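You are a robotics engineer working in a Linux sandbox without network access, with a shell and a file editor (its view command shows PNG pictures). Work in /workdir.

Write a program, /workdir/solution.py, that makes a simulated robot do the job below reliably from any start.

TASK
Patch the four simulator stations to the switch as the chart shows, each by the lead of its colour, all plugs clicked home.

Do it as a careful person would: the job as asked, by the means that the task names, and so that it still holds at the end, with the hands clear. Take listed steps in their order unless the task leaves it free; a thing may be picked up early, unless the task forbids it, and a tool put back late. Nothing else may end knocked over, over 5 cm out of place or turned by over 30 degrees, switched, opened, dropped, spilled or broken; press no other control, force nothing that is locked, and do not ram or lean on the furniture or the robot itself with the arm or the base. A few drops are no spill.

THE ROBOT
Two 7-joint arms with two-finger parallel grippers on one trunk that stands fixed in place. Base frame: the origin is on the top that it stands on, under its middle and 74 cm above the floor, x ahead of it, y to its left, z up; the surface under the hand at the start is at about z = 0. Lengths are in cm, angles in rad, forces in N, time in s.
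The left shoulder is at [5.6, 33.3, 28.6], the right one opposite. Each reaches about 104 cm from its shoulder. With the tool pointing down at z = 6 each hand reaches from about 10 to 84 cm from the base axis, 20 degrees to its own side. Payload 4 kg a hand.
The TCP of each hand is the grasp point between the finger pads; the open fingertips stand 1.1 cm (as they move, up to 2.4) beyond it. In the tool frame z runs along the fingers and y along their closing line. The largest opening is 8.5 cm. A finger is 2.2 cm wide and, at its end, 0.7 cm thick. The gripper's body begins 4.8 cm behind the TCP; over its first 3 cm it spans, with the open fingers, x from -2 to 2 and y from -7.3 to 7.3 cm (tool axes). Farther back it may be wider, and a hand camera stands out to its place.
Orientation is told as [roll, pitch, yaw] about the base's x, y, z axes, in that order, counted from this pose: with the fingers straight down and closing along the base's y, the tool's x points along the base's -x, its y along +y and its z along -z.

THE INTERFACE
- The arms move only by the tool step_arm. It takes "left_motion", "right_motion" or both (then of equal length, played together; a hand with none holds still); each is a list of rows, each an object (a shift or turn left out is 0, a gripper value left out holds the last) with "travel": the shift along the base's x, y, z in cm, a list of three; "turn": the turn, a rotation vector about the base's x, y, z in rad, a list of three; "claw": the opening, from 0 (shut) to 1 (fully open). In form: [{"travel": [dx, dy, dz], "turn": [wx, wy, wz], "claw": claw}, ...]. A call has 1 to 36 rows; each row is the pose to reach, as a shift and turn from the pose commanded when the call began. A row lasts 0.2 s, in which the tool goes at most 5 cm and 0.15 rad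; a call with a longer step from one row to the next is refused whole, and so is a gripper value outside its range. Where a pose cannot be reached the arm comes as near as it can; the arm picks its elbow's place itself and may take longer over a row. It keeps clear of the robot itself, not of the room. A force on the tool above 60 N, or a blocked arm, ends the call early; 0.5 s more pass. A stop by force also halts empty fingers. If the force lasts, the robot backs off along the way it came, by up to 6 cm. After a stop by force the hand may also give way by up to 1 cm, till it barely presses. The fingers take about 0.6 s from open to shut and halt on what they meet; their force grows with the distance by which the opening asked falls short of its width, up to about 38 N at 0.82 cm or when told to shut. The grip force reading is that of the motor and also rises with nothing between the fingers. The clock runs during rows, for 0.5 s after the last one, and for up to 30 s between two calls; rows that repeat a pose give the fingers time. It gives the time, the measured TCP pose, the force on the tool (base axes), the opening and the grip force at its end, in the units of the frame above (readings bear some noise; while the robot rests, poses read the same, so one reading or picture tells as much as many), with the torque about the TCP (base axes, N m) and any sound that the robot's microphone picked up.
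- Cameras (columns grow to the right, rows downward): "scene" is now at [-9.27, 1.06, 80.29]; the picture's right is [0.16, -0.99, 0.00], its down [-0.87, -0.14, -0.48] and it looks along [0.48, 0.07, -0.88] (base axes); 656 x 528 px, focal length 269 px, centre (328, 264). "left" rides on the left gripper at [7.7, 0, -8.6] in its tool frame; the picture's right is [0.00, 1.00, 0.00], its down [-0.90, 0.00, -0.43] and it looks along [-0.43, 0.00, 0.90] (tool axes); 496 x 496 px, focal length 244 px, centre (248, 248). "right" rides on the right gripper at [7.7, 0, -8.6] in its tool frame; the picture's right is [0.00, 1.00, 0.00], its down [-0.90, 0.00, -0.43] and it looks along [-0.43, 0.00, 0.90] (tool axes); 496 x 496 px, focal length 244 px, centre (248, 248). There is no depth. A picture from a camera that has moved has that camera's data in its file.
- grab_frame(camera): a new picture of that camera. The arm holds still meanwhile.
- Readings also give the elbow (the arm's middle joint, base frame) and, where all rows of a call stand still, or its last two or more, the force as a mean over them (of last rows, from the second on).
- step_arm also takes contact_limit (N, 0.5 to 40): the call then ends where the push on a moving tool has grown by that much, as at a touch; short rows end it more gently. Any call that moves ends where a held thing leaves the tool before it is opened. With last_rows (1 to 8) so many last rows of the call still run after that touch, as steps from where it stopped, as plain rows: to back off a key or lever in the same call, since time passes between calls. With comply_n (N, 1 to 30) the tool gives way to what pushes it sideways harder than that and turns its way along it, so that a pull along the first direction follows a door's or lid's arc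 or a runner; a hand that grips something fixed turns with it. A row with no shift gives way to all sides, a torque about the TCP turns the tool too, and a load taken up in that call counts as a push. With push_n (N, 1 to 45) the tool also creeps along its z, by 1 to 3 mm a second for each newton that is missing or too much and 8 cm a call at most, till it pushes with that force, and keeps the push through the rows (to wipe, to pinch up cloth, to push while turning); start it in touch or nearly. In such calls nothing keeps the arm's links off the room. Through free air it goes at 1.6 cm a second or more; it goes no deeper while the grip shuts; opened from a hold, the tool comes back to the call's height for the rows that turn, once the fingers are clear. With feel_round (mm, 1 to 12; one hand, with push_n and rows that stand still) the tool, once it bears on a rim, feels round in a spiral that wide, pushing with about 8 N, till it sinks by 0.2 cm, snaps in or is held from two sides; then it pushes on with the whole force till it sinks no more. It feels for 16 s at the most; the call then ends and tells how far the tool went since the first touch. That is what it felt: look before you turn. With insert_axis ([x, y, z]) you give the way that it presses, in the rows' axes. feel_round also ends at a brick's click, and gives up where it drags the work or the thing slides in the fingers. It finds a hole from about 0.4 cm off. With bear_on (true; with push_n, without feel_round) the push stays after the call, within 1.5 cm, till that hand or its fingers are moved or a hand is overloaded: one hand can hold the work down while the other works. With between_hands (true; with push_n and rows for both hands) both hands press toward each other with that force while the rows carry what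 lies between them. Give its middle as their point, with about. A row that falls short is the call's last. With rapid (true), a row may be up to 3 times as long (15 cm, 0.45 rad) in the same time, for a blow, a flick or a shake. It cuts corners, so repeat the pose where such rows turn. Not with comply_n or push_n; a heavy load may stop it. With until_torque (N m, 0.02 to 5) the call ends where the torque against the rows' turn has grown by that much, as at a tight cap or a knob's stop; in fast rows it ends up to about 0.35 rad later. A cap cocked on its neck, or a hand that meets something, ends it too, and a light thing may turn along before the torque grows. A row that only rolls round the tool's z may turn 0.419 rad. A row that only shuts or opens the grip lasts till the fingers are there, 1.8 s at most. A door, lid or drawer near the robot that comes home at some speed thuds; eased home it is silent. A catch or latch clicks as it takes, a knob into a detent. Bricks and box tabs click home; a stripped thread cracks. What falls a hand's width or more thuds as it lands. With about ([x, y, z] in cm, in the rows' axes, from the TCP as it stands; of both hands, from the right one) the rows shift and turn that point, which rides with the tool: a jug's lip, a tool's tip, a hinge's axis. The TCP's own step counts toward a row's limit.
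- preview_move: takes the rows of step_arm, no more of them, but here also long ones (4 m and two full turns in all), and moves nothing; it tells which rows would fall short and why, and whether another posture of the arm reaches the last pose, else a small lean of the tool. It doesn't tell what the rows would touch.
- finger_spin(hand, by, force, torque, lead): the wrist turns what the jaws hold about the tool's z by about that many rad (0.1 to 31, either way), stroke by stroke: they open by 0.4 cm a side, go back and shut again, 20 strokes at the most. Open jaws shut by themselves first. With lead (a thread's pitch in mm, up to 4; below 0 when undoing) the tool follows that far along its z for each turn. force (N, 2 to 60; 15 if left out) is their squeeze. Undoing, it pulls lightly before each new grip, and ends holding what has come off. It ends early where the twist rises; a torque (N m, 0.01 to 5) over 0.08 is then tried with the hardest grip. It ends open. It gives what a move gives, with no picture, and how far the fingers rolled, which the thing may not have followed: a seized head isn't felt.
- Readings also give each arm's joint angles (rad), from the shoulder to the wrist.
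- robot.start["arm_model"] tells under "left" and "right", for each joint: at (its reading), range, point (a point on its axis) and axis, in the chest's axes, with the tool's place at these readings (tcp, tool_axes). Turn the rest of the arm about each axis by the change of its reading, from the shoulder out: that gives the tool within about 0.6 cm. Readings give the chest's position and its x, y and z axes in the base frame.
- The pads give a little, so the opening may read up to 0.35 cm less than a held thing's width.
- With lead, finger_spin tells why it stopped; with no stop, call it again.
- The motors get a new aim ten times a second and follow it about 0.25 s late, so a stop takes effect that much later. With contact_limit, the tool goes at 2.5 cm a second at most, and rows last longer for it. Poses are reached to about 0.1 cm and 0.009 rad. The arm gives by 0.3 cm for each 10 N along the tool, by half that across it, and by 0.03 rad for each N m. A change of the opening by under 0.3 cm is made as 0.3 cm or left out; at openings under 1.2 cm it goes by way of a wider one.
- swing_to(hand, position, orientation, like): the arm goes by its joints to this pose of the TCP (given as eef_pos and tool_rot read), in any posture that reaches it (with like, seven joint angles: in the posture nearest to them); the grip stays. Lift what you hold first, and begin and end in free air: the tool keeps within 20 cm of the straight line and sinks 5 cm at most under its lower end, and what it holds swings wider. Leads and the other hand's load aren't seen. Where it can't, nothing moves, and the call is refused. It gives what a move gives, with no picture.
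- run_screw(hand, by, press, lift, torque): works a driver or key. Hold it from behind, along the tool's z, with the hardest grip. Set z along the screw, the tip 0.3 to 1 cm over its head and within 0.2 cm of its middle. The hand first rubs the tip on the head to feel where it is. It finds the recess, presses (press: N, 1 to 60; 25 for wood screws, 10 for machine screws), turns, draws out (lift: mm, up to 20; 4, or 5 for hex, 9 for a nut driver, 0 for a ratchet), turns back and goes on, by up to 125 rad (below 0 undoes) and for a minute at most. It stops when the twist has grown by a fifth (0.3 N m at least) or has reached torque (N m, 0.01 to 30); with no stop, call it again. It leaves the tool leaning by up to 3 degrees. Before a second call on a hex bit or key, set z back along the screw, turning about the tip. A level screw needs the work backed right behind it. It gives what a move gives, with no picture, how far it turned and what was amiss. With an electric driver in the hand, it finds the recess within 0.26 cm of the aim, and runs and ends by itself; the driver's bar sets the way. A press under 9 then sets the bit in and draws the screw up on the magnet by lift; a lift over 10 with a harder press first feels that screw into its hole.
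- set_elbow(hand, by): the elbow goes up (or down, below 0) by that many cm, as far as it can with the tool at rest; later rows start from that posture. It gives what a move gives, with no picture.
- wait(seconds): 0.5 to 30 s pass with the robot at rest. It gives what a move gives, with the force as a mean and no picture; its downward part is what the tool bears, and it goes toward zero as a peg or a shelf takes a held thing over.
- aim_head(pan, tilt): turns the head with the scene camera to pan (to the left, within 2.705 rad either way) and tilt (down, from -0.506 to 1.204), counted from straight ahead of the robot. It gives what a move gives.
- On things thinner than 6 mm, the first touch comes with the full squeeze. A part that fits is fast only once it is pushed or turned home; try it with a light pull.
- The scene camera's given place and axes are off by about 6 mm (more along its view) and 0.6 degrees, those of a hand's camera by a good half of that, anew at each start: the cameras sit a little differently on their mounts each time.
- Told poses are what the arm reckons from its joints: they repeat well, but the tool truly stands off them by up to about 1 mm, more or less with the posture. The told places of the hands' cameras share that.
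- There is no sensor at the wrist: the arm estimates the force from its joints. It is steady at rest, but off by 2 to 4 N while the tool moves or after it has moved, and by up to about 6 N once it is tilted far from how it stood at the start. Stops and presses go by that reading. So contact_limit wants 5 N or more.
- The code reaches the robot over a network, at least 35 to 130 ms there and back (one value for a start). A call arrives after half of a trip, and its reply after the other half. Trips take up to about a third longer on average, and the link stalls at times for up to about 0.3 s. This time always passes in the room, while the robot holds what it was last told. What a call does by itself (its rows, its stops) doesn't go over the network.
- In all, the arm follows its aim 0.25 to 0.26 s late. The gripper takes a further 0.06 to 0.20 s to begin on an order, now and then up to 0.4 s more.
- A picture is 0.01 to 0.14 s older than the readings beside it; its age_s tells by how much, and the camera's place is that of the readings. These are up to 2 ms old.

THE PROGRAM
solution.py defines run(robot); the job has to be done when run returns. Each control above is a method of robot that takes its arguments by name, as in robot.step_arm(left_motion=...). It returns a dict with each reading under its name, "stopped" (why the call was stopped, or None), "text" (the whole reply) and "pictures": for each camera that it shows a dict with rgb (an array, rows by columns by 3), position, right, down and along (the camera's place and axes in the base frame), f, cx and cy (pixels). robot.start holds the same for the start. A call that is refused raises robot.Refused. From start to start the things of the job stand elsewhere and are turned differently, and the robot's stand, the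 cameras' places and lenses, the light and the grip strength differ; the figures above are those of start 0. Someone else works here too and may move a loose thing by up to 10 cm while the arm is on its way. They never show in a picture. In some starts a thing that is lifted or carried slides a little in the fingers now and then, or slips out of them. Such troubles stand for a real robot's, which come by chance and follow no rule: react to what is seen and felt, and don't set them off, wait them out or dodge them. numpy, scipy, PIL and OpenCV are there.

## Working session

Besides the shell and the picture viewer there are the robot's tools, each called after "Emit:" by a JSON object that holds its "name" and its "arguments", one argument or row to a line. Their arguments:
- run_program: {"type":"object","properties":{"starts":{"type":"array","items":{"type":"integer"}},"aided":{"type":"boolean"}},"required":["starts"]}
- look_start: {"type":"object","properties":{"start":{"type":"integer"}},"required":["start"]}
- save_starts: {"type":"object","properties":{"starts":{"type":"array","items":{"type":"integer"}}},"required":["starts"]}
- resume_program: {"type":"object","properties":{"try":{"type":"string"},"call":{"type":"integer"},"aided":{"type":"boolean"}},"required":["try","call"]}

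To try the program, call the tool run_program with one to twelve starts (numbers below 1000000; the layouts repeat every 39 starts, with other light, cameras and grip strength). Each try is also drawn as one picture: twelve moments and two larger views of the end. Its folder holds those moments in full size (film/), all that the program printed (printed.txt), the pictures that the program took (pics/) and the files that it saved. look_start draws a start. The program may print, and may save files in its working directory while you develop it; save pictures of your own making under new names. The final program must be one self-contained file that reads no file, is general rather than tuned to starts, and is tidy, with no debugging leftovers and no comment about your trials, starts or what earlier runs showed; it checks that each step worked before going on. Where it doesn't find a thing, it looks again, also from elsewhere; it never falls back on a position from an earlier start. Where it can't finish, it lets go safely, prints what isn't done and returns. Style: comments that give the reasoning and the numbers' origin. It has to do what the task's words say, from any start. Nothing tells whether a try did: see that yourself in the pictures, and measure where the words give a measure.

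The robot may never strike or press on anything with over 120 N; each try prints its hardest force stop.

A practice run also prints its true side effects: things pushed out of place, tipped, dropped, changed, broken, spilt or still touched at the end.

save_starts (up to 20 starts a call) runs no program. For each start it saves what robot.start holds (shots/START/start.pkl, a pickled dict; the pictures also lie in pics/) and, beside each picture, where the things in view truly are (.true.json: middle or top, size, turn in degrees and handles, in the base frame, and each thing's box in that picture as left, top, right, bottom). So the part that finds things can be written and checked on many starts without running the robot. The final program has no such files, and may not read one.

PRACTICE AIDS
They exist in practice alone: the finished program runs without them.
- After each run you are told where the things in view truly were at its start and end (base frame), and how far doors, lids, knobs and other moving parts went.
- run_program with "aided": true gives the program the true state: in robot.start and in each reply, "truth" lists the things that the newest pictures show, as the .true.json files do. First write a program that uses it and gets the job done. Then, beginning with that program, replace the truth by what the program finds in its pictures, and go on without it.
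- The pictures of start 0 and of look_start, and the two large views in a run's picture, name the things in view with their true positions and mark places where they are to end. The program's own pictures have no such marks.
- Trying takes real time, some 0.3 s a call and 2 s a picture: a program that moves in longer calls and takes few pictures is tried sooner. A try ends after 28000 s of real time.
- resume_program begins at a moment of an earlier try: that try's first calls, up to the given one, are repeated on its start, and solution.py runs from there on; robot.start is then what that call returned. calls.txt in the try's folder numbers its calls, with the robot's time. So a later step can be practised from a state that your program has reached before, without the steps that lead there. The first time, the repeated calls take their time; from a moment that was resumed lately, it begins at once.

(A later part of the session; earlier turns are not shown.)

```bash
cd /workdir; ls; wc -l src/*.py; cat tools/x2.py; cat tools/x_head.py; cat tools/build.sh
```

```text
__pycache__
lib.py
old
pics
rough.pkl
runs
shots
solution.py
src
start0
tools
v
  121 src/a_head.py
  214 src/b_plan.py
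  211 src/c_route.py
  190 src/d_arm.py
  105 src/e_rail.py
  107 src/f_chart.py
  146 src/g_plug.py
  155 src/h_bench.py
  409 src/i_job.py
 1658 total
def run(robot):
    L=Lab(robot,'right'); arm=L.arm; L.pic(); T0=arm.tool
    def rot(): print('    rot',turn_between(T0,arm.tool),'shift',arm.tool[:3,3]-T0[:3,3])
    L.show('feel',arm.play([{"travel": [0, 0, 0]}] * 5, push_n=10, feel_round=4, insert_axis=[0, 0, -1])); rot(); L.pic()
    T1=arm.tool
    for k in range(1,12):
        goal=shifted(T1,-0.15*k*Z)
        r=L.show('down%.2f'%(.15*k),arm.play([{'travel':[0,0,-.15]}]*2)); rot()
        if 'snap' in r['text'] or arm.force[2]>40: break
    L.pic()

import pickle
np.set_printoptions(precision=2,suppress=True,linewidth=200)
class Lab:
    def __init__(s,robot,side):
        s.robot,s.side,s.arm,s.LOG=robot,side,Arm(robot,side),[]
    def show(s,tag,r):
        a=s.arm; print(tag,'w',a.opening,'F',a.force,(r['stopped'] or '')[20:60],a.tool[:3,3],[l[-28:] for l in r['text'].split('\n') if 'heard' in l or 'first touch' in l]); return r
    def pic(s,n=1):
        a=s.arm; r=s.robot.grab_frame(camera=s.side); v=View(r['pictures'][s.side],np.eye(4),a.tool,a.opening)
        s.LOG.append((s.side, dict(rgb=v.rgb, told=v.told, camera=v.camera, focal=v.focal, centre=v.centre, tool=v.tool, opening=v.opening)))
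        T=sorted([t for t in r.get('truth',[]) if 'plug' in t['name']],key=lambda t:np.linalg.norm(t['centre']-a.tool[:3,3]))
        print('   T',[(t['name'][:3],t['centre'],t['yaw'],t['tilt']) for t in T[:n]]); pickle.dump(s.LOG,open('views.pkl','wb')); return v
    def step(s,tag,d,**k): return s.show(tag,s.arm.play([{'travel':list(np.array(d,float))}]*2,**k))
#!/bin/bash
# build.sh [extra dev file appended]
cd /workdir; cat src/[a-z]_*.py > lib.py; cp lib.py solution.py
if [ -n "$1" ]; then cat "$1" >> solution.py; fi
python -m py_compile solution.py
```

```bash
cd /workdir; cat src/a_head.py src/i_job.py
```

```text
"""Patch the simulator stations to the switch as the chart shows.

The plugs lie flat and the ports face up.  A plug is therefore held with the
hand leaning back over its cord, so that a quarter turn stands it upright with
the hand leaning toward the robot, clear of the chart.  Where the plug lies so
that no arm can lean that way, it is first lifted from above, laid on a free
spot and gripped anew there.  Lengths are in cm, angles in rad, forces in N.
"""
from collections import namedtuple
from functools import cached_property
from itertools import combinations, islice, product

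import cv2
import numpy as np
from scipy import ndimage
from scipy.optimize import least_squares
from scipy.spatial.transform import Rotation

X, Y, Z = np.eye(3)
TOOL_DOWN = np.diag([-1.0, 1.0, -1.0])      # tool axes at roll = pitch = yaw = 0

# The plug, measured in close pictures.  Its frame sits in the middle of the
# coloured boot: x toward the nose, y across the fingers, z out of the top face.
BOOT_HALF = np.array([1.2, 0.70, 0.65])
NOSE_LENGTH = 1.3
RELIEF_LENGTH = 1.1                         # the cone between boot and cord
CORD_RADIUS = 0.18
TETHER = 37.0                               # a 44 cm cord, less the bends at its ends
ARCH_REACH = 10.0                           # a patched lead's arch sags this far before the ports

# The boxes on the rail, triangulated with the hand cameras.  The rail's frame lies
# on the bench under the switch's last port: x toward the chart, y along the row.
BOX_TOP = 6.24
BOX_FRONT, BOX_BACK = 2.3, 4.9              # from the row of ports
SWITCH_PITCH, STATION_PITCH, SWITCH_TO_STATION = 3.4, 5.6, 7.2
SWITCH_PORTS, STATIONS = 5, 4
PORT_OFFSETS = np.r_[SWITCH_PITCH * np.arange(SWITCH_PORTS)[::-1],
                     -SWITCH_TO_STATION - STATION_PITCH * np.arange(STATIONS)]
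RAIL_LEFT, RAIL_RIGHT = PORT_OFFSETS[0] + 2.0, PORT_OFFSETS[-1] - 2.7
CHART_SLOPE, CHART_HEIGHT = 0.586, 26.5     # the chart leans back by 30 degrees
WALL_BEHIND = 28.0                          # the wall begins behind the chart's rear foot

# The finger, from the robot's description.
FINGER_REACH, FINGER_HALF_WIDTH, FULL_OPENING = 2.4, 1.1, 8.5
GRIP_OPENING = 2.4                          # 5 mm of play on each side of the boot
TIP_GAP = 0.33                              # the fingers pass over a cord without pressing it


class Setback(Exception):
    """A step did not work out; the caller lets go, looks again and retries."""


class Touch(Setback):
    """A guarded move has met something."""


def unit(v):
    return v / np.linalg.norm(v, axis=-1, keepdims=True)


def turn(vector):
    return Rotation.from_rotvec(vector).as_matrix()


def turn_between(a, b):
    """Rotation vector (base axes) that takes the axes of a into those of b."""
    return Rotation.from_matrix(b[..., :3, :3] @ np.swapaxes(a[..., :3, :3], -1, -2)).as_rotvec()


def pose(position, axes):
    """4 x 4 pose(s) from position(s) and 3 x 3 axes."""
    position, axes = np.asarray(position, float), np.asarray(axes, float)
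    out = np.zeros(np.broadcast_shapes(position.shape[:-1], axes.shape[:-2]) + (4, 4))
    out[..., :3, :3], out[..., :3, 3], out[..., 3, 3] = axes, position, 1.0
    return out


def shifted(poses, by):
    return pose(poses[..., :3, 3] + by, poses[..., :3, :3])


def placed(frame, points):
    """Points given in a frame, in the base's axes."""
    return np.asarray(points, float) @ frame[:3, :3].T + frame[:3, 3]


def nudged(frame, change):
    """A pose shifted and turned in its own axes by six numbers."""
    return frame @ pose(change[:3], turn(change[3:]))


def blend(a, b, share):
    """The pose a given share of the way from a to b, straight and turning evenly."""
    position = a[..., :3, 3] + share * (b[..., :3, 3] - a[..., :3, 3])
    return pose(position, turn(share * turn_between(a, b)) @ a[..., :3, :3])


def steps_between(a, b, shift, angle):
    far = np.linalg.norm(b[..., :3, 3] - a[..., :3, 3], axis=-1).max()
    wide = np.linalg.norm(turn_between(a, b), axis=-1).max()
    return max(1, int(np.ceil(max(far / shift, wide / angle))))


def plug_pose(position, nose, top):
    nose, top = np.broadcast_arrays(np.asarray(nose, float), np.asarray(top, float))
    return pose(position, np.stack([nose, np.cross(top, nose), top], -1))


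def grip_pose(lean):
    """The tool's pose in the plug's frame; lean is the angle between fingers and plug.

    The fingers' low corner stays TIP_GAP above the face the plug lies on.  Their
    front corner stays 0.35 behind the boot's front, which ends on the box, unless
    that would take them off the boot: such a steep grip only serves for carrying.
    The camera is on the nose's side; a lean below 0 has it on the cord's side.
    """
    sine, cosine = abs(np.sin(lean)), np.cos(lean)
    along, camera_side = np.array([cosine, 0.0, -sine]), np.sign(lean) * np.array([sine, 0.0, cosine])
    tip = np.array([max(BOOT_HALF[0] - 0.35 - FINGER_HALF_WIDTH * sine, 0.0), 0.0,
                    TIP_GAP - BOOT_HALF[2] + FINGER_HALF_WIDTH * abs(cosine)])
    return pose(tip - FINGER_REACH * along, np.c_[camera_side, np.cross(along, camera_side), along])

# Leeways for fit_plug.  The bench fixes a flat plug's height, roll and pitch, and a tipped one's roll;
# the fingers fix nearly all; a port leaves only the depth free.
FLAT = np.array([2.0, 2.0, 0.05, 0.02, 0.01, 1.0])
TIPPED = np.array([2.0, 2.0, 2.0, 0.02, 1.0, 1.0])
IN_HAND = np.array([0.3, 0.05, 0.03, 0.02, 0.01, 0.03])
IN_PORT = np.array([2.0, 0.1, 0.05, 0.01, 0.01, 0.01])
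UNLATCHED = 0.5                 # a plug that hasn't clicked stands this much higher in its port
QUARTER_ROLL = pose([0, 0, 0], turn(np.pi / 2 * X))

Choice = namedtuple("Choice", "cost arm plug route")
Attempt = namedtuple("Attempt", "arm lean place")


class Patcher(Bench):
    """The job: one plug after the other from the bench into its port."""

    def __init__(self, robot):
        super().__init__(robot)
        self.patches = {}           # colour: its two ports
        self.last_seen = {}         # colour: where its loose plugs were
        self.felt = None            # a loose plug's pose with its wide side as the fingers have felt it
        self.attempts = []          # the grips tried since the last progress
        self.held = None            # the held plug's frame in the tool's

    def able_arms(self):
        return [arm for arm in (self.arm, self.other(self.arm)) if arm.rail is not None]

    def open_ports(self, colour):
        return [port for port in self.patches[colour] if port not in self.filled]

    # ---- finding a lead's plugs

    def is_seated(self, plug):
        middles = port_points(self.rail)[list(self.filled)] + BOOT_HALF[0] * Z
        return (np.linalg.norm(middles - plug[:3, 3], axis=1) < 1.2).any()

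    def in_port(self, colour, port, views):
        """The Sighting of a plug that would stand in the port; None if no view shows the place."""
        return fit_plug(views, colour, shifted(seat_poses(self.arm.rail, port, True)[0], UNLATCHED / 2 * Z), IN_PORT)

    def plugs_near(self, colour, target):
        """The lead's loose plugs round a place, and the views that show them."""
        for arm in self.able_arms():
            views = self.look_at(arm, target)
            if len(views) > 1:
                self.arm = arm
                fits = [self.in_port(colour, port, views) for port in self.open_ports(colour)]
                fits = [fit for fit in fits if fit and fit.unfilled < 0.15] + find_plugs(views, colour, self.is_open)
                return [fit.pose for fit in fits if not self.is_seated(fit.pose)][:len(self.open_ports(colour))], views
        return [], []

    def look_for(self, colour):
        """The lead's loose plugs and the views that show them; first where they were, then all round."""
        targets = [placed(self.rail, place) for place in
                   ((-10, -4, 0), (-8, -20, 0), (-8, 14, 0), (3, -14, 3), (3, 6, 3), (-20, -4, 0))]
        if colour in self.last_seen:
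            targets.insert(0, self.last_seen[colour])
        for target in targets:
            plugs, views = self.plugs_near(colour, target)
            if plugs:
                self.last_seen[colour] = np.mean([plug[:3, 3] for plug in plugs], 0)
                # From above, a plug that its cord has tipped looks much like a flat one.
                views += self.look_across(self.arm, plugs[0][:3, 3], unit(np.cross(Z, plugs[0][:3, 0] + 1e-3 * Y)))
                fits = [fit_plug(views, colour, plug) for plug in plugs]
                return [self.settled(colour, fit.pose if fit and fit.unfilled < 0.25 else plug, views)
                        for fit, plug in zip(fits, plugs)], views
        raise Setback(f"no loose {colour} plug was found")

    def was_felt(self, plug):
        return (self.felt is not None and np.linalg.norm(self.felt[:3, 3] - plug[:3, 3]) < 1.5
                and self.felt[:3, 0] @ plug[:3, 0] > 0.85)

    def settled(self, colour, plug, views):
        """A plug on the bench has its wide or its narrow face down; it lies flat, or tipped by 0.2 onto its nose."""
        if plug[2, 3] > 1.5 or abs(plug[2, 0]) > 0.4:
            return plug
        tipped = abs(plug[2, 0]) > 0.09
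        nose = plug[:3, 0] if tipped else unit(plug[:3, 0] * [1, 1, 0])
        side, leeway = unit(np.cross(nose, Z)), TIPPED if tipped else FLAT
        faces = [(plug_pose([*plug[:2, 3], plug[2, 3] if tipped else half], nose, top), leeway[order]) for half, top, order in
                 ((BOOT_HALF[2], np.cross(side, nose), [0, 1, 2, 3, 4, 5]), (BOOT_HALF[1], side, [0, 2, 1, 3, 5, 4]))]
        if self.was_felt(plug):
            faces = [faces[int(abs(self.felt[2, 1]) > abs(self.felt[2, 2]))]]
        free = fit_plug(views, colour, plug, rounds=1)
        fits = [fit for guess, leeway in faces for fit in [fit_plug(views, colour, guess, leeway)] if fit]
        # The free fit always matches a little better, as it also fits the pictures' faults.
        if free and fits and min(fit.misfit for fit in fits) < free.misfit + 0.04:
            return min(fits, key=lambda fit: fit.misfit).pose
        return plug

    def look_again(self, colour, plug, views):
        """A new picture joins the views; the plug must still be where they have it."""
        views.append(self.arm.picture())
        fit = fit_plug(views, colour, plug)
        if fit is None or fit.unfilled > 0.25 or np.linalg.norm(fit.pose[:3, 3] - plug[:3, 3]) > 1.5:
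            raise Setback(f"the {colour} plug is not where it was")
        return self.settled(colour, fit.pose, views)

    # ---- choosing what to do with them

    def planner(self, arm):
        return RoutePlanner(self.room(arm, PARKED), arm.joints)

    def reluctance(self, arm, plug, lean=None):
        """The cost of doing again what has failed: the same grip, or any grip on the same plug."""
        return sum(2.5 * (attempt.arm is arm and attempt.lean == lean)
                   + 4.0 * (np.linalg.norm(attempt.place - plug[:3, 3]) < 2) for attempt in self.attempts)

    def port_costs(self, colour, plug):
        """The nearer port comes first: that way the lead's other end is dragged least."""
        ports = self.open_ports(colour)
        far = np.linalg.norm(port_points(self.rail)[ports] - plug[:3, 3], axis=1)
        return dict(zip(ports, 0.15 * (far - far.min())))

    def way_to_port(self, colour, plugs, leans=PLUGGING_LEANS, limit=np.inf):
        """The best Choice that takes one of the plugs into a port; or None."""
        depths = [(self.rail[:3, 3] - plug[:3, 3]) @ self.rail[:3, 0] for plug in plugs]
        # A plug close before the boxes goes first, or its own cord would drag it against them.
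        options = [(2.5 * (arm is not self.arm) + 6 * (min(depths) < min(depth, 9.5)) + 0.3 * rank
                    + self.reluctance(arm, plug, lean), arm, plug, lean)
                   for arm in self.able_arms() for plug, depth in zip(plugs, depths) for rank, lean in enumerate(leans)]
        best = None
        for cost, arm, plug, lean in sorted(options, key=lambda option: option[0]):
            if cost + 2.5 > (best.cost if best else limit):         # no route costs much less than 2.5
                break
            doubt = 0.0 if self.was_felt(plug) else 2.0
            route = self.planner(arm).to_port(plug, lean, self.port_costs(colour, plug), doubt)
            if route and cost + route.cost < (best.cost if best else limit):
                best = Choice(cost + route.cost, arm, plug, route)
        return best

    def free_spots(self, colour, plug, plugs, views):
        """Places and directions to lay a plug down in, the best first.

        A bent cord flings a released plug round, so it should trail straight behind it.
        """
        places = [placed(self.rail, [x, y, BOOT_HALF[2]]) for x in np.arange(-8, -30, -3.5)
                  for y in np.arange(RAIL_RIGHT - 2, RAIL_LEFT + 1, 3.5)]
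        places = np.array([place for place in places
                           if place[0] > 12 and all(np.linalg.norm(place - other[:3, 3]) > 4 for other in plugs)])
        angles = np.arange(16) * np.pi / 8
        spots = plug_pose(places[:, None], np.c_[np.cos(angles), np.sin(angles), 0 * angles], Z).reshape(-1, 4, 4)
        outline = np.array([(x, y, -0.4) for x in np.arange(-3, 3.1, 0.75) for y in np.arange(-2.25, 2.3, 0.75)])
        points = outline @ np.swapaxes(spots[:, :3, :3], 1, 2) + spots[:, None, :3, 3]
        # A cord on the bench shows at the same place in all views; one in the air doesn't.
        bare, seen = False, False
        for view in views:
            others = np.max([image for name, image in view.colours.items() if name != colour], 0) > COLOURED
            sees = view.sample(points, view.unhidden) > 0
            bare |= sees & (view.sample(points, cv2.dilate(np.uint8(others), np.ones((7, 7)))) == 0)
            seen |= sees
        pull = (spots[:, :3, 3] - (plug[:3, 3] - 10 * plug[:3, 0]))[:, :2]
        bend = np.arccos(np.clip((unit(pull) * spots[:, :2, 0]).sum(1), -1, 1))
        shift = np.linalg.norm(spots[:, :2, 3] - plug[:2, 3], axis=1)
        costs = (6.0 * (seen & ~bare).any(1) + 2.0 * (~seen).mean(1) + 5 * bend + 0.15 * shift
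                 + 0.5 * np.maximum(10 - np.linalg.norm(pull, axis=1), 0))
        usable = gap_to_boxes(self.rail, points).min(1) > 2.5                       # off the rail's base plate
        for port in set(self.patches[colour]) & set(self.filled):
            anchor = port_points(self.rail)[port]
            usable &= np.linalg.norm(spots[:, :3, 3] - 4 * spots[:, :3, 0] - anchor, axis=1) < TETHER - 7
        return spots[usable][np.argsort(costs[usable])]

    def way_to_spot(self, colour, plugs, views):
        """A Choice that lays a plug where it can be taken to its port from, or at least elsewhere; or None."""
        elsewhere = None
        for arm, plug in sorted(product(self.able_arms(), plugs), key=lambda pair: self.reluctance(*pair)):
            planner = self.planner(arm)
            leans = sorted(CARRYING_LEANS, key=lambda lean: self.reluctance(arm, plug, lean))
            lifts = list(islice(((lean, *lift) for lean in leans for lift in [planner.lift(plug, lean)] if lift), 3))
            routes = (next(filter(None, (planner.to_spot(frame, chains, lean, spot) for lean, frame, chains in lifts)), None)
                      for spot in self.free_spots(colour, plug, plugs, views)[:150 if lifts else 0])
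            for route in islice(filter(None, routes), 20):
                lying = route.goal @ np.linalg.inv(route.frame) @ plug
                if self.way_to_port(colour, [lying], PLUGGING_LEANS[:4], 14):
                    return Choice(route.cost, arm, plug, route)
                elsewhere = elsewhere or Choice(route.cost, arm, plug, route)
        return elsewhere

    # ---- handling a plug

    def can_carry(self, grasp, route):
        """The robot's own verdict on the way from the grasp to the route's goal."""
        above, goal = raised(grasp, route.frame), grasp_pose(route.goal, route.lean)
        ending = [raised(goal, route.goal), goal] if route.port is None else list(docking_way(goal, route.run_in))
        return self.arm.can_follow([grasp, above] + carry(above, ending[0], route.way) + ending[1:])

    def grip(self, colour, plug, route, views):
        """Come down over the plug, looking twice on the way, and close on it; gives the grip's frame."""
        arm, grasp = self.arm, grasp_pose(route.frame, route.lean)
        self.travel(arm, route.posture, raised(grasp, route.frame))
        if not self.can_carry(grasp, route):
            raise Setback(f"the {arm.side} arm can't follow the route for the {colour} plug")
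        plug = self.look_again(colour, plug, views)
        arm.move([shifted(grasp_pose(followed(route.frame, plug), route.lean), 2.2 * Z)], contact_limit=SNAG_FORCE)
        frame = followed(route.frame, self.look_again(colour, plug, views))
        grasp = grasp_pose(frame, route.lean)
        if arm.feels_something([shifted(grasp, 1.5 * Z), grasp], 10):
            raise Setback(f"the fingers met something over the {colour} plug")
        arm.set_opening(0.0)
        if arm.opening < 0.9:
            raise Setback(f"the fingers missed the {colour} boot")
        # The fingers have centred the plug and turned it parallel to them.
        held = np.linalg.inv(arm.tool) @ frame
        nose = unit(held[:3, 0] * [1, 0, 1])
        self.held = plug_pose(held[:3, 3] * [1, 0, 1], nose, np.cross(nose, Y * np.sign(held[1, 1])))
        arm.trail = [arm.tool]
        return arm.tool @ self.held

    def check_hold(self, colour):
        """See the plug in the fingers, and follow it if it has slid a little."""
        arm = self.arm
        fit = arm.opening > 1.0 and fit_plug([arm.picture()], colour, arm.tool @ self.held, IN_HAND)
        if not fit or fit.misfit > 0.45 or fit.unfilled > 0.25:
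            raise Setback(f"the {colour} plug has slipped")
        self.held = np.linalg.inv(arm.tool) @ fit.pose

    def lay_down(self, colour, frame, route):
        arm, goal = self.arm, off_bench(route.goal @ np.linalg.inv(self.held))
        above = raised(arm.tool, frame)
        arm.move([above] + carry(above, raised(goal, route.goal), route.way), contact_limit=SNAG_FORCE)
        if arm.opening < 0.9:
            raise Setback(f"the {colour} plug has slipped")
        arm.feels_something([goal], 8)
        self.held, self.last_seen[colour] = None, route.goal[:3, 3]
        self.let_go()

    def onward_route(self, colour, frame, route):
        """The opening tells across which side the plug is held; the route is planned anew for that."""
        arm = self.arm
        if not 2 * BOOT_HALF[2] - 0.12 < arm.opening < 2 * BOOT_HALF[1] + 0.07:
            raise Setback(f"the fingers closed to {arm.opening:.2f} cm, not squarely on the {colour} boot")
        wide_grip = arm.opening > BOOT_HALF[1] + BOOT_HALF[2]
        self.felt = frame if wide_grip else frame @ QUARTER_ROLL
        for port in sorted(self.open_ports(colour), key=lambda port: port != route.port):
            onward = self.planner(arm).onward(arm.tool, frame, route.lean, port, wide_grip)
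            if onward and self.can_carry(arm.tool, onward):
                self.felt = None
                return onward
        raise Setback(f"as it is held, the {colour} plug can't reach a port")

    def press_boot(self, seated, seat):
        """Let go of a plug that stands in its port, shut the fingers round its cord and press on its boot.

        Released, the plug straightens up in the port; and on the boot's rear the fingers can't slip.
        """
        arm, on_boot, self.held = self.arm, shoulder_pose(seated, seat), None
        arm.set_opening(GRIP_OPENING)
        arm.move([shifted(seated, (on_boot[2, 3] - seated[2, 3] + UNLATCHED + 0.6) * Z),
                  shifted(on_boot, (UNLATCHED + 0.6) * Z)], contact_limit=SNAG_FORCE)
        arm.set_opening(0.0)
        # The arm gives by 0.6 cm under the 30 N at which this push ends.
        arm.feels_something([shifted(on_boot, -0.7 * Z)], 30, pace=0.06)
        arm.set_opening(GRIP_OPENING)

    def push_home(self, colour, route):
        """Feel for the port and push till the latch clicks; gives the pose to draw the hand back to."""
        arm = self.arm
        for spiral in (4, 7):
            self.check_hold(colour)
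            front, over, seated, drawn = docking_way(route.goal @ np.linalg.inv(self.held), route.run_in)
            arm.move([over], contact_limit=SNAG_FORCE)
            arm.heard = ""
            # The latch takes at a little over 20 N.
            arm.play([{"travel": [0, 0, 0]}] * 5, push_n=32, feel_round=spiral, insert_axis=[0, 0, -1])
            miss = (arm.tool @ self.held - route.goal)[:3, 3]
            entered, keeled_over = miss[2] < UNLATCHED + 0.05, np.linalg.norm(miss[:2]) > 0.8
            if entered and not keeled_over and "snap" not in arm.heard:
                self.press_boot(seated, route.goal)
            if "snap" in arm.heard and np.linalg.norm(miss) < 1.5:
                return drawn
            if self.held is None:
                arm.move([drawn], contact_limit=SNAG_FORCE)
                self.last_seen[colour] = route.goal[:3, 3]
                break
            arm.move([shifted(arm.tool, (over[2, 3] - arm.tool[2, 3]) * Z), front], contact_limit=SNAG_FORCE)
            if entered:             # the plug has turned in the fingers, so it has to be gripped anew
                break
        raise Setback(f"the {colour} plug did not click home")

    def plug_in(self, colour, frame, route):
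        arm, route = self.arm, self.onward_route(colour, frame, route)
        arm.move([raised(arm.tool, frame)], contact_limit=SNAG_FORCE)
        self.check_hold(colour)
        front = docking_way(route.goal @ np.linalg.inv(self.held), route.run_in)[0]
        arm.move(carry(arm.tool, front, route.way), contact_limit=SNAG_FORCE)
        drawn = self.push_home(colour, route)
        self.filled[route.port], self.held, self.attempts = colour, None, []
        arm.set_opening(GRIP_OPENING)
        arm.move([drawn], contact_limit=SNAG_FORCE)
        self.withdraw(arm)

    def let_go(self):
        """Take a held plug back the way it came, open, and withdraw."""
        arm, held, self.held = self.arm, self.held, None
        try:
            if held is not None and arm.opening > 0.9 and len(arm.trail) > 1:
                start, *rest = arm.trail
                way_back = [tool for tool in rest[::-1] if tool[2, 3] > start[2, 3] + 1.2]
                if not arm.feels_something(way_back + [shifted(start, 1.2 * Z)], SNAG_FORCE + 5):
                    arm.feels_something([start], 8)
        except Setback as setback:
            print(setback)
        try:
            arm.set_opening(GRIP_OPENING)
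            if arm.tool[2, 3] < 5:
                self.back_away(arm, [3.5 * Z, -4 * arm.tool[:3, 2], 2 * Z])
            if arm.tool[2, 3] < 15:
                self.withdraw(arm)
        except Setback as setback:
            print(setback)

    # ---- the whole job

    def advance(self, colour):
        """One step nearer: a plug goes into a port, or to a better place, or the other arm takes over."""
        plugs, views = self.look_for(colour)
        # After two grips in vain, the next two are to lay the plug somewhere else.
        choice = len(self.attempts) % 4 < 2 and self.way_to_port(colour, plugs)
        choice = choice or self.way_to_spot(colour, plugs, views) or self.way_to_port(colour, plugs)
        if choice is None:
            raise Setback(f"neither arm can take the {colour} plug")
        _, arm, plug, route = choice
        if arm is not self.arm:
            self.arm = arm
            return
        self.attempts.append(Attempt(arm, route.lean, plug[:3, 3]))
        frame = self.grip(colour, plug, route, views)
        if route.port is None:
            self.lay_down(colour, frame, route)
            self.attempts = []
        else:
            self.plug_in(colour, frame, route)

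    def patch(self, colour):
        self.attempts, self.felt = [], None
        for _ in range(9):
            if self.open_ports(colour):
                try:
                    self.advance(colour)
                except Setback as setback:
                    print(setback)
                    self.let_go()

    def inspect(self):
        """A tug on a cord can unlatch its plug: each one is seen from the front, and its port reopened if need be."""
        for ports in sorted((range(SWITCH_PORTS), range(SWITCH_PORTS, len(PORT_OFFSETS))),
                            key=lambda ports: abs(port_points(self.rail)[ports, 1].mean() - self.arm.tool[1, 3])):
            middle = port_points(self.rail)[ports].mean(0) + BOOT_HALF[0] * Z
            for arm in self.able_arms():
                views = [view for across in (X + Y, X - Y) for view in self.look_across(arm, middle, unit(across))]
                if views:
                    self.arm = arm
                    break
            for port in set(ports) & set(self.filled):
                colour = self.filled[port]
                fit = self.in_port(colour, port, views)
                if fit and (fit.unfilled > 0.35 or fit.pose[2, 3] > SEATED_HEIGHT + 0.6 * UNLATCHED):
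                    print(f"the {colour} plug has come out of its port")
                    self.last_seen[self.filled.pop(port)] = fit.pose[:3, 3] - 5 * X

    def measure(self):
        """Each arm measures the ports while they are still open; the first that can also reads the chart."""
        self.find_rail()
        for arm in self.arms:
            arm.set_opening(GRIP_OPENING)
        middle = port_points(self.rail).mean(0)
        for arm in sorted(self.arms, key=lambda arm: np.linalg.norm(arm.linkage.points[1] - middle)):
            try:
                views, self.arm = self.survey(arm), arm
                self.patches = self.patches or self.study_chart(arm, views)
            except Setback as setback:
                print(setback)
        if not self.patches:
            raise Setback("the chart has not been read")

    def patch_all(self):
        self.measure()
        for _ in range(3):
            # Station by station; a lead that gives trouble waits till the others are out of its way.
            for colour in sorted(self.patches, key=lambda name: self.patches[name][1]):
                self.patch(colour)
            try:
                self.inspect()
            except Setback as setback:
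                print(setback)
            if not any(map(self.open_ports, self.patches)):
                return

    def stand_clear(self):
        for arm in (self.arm, self.other(self.arm)):
            try:
                self.park(arm)
            except Setback as setback:
                print(setback)


def run(robot):
    patcher = Patcher(robot)
    try:
        patcher.patch_all()
    except Setback as setback:
        print(f"Not done: no lead is patched, as {setback}.")
    if patcher.rail is not None:
        patcher.stand_clear()
    for colour in patcher.patches:
        if patcher.open_ports(colour):
            print(f"Not done: {len(patcher.open_ports(colour))} of the {colour} lead's plugs are not in their ports.")
```

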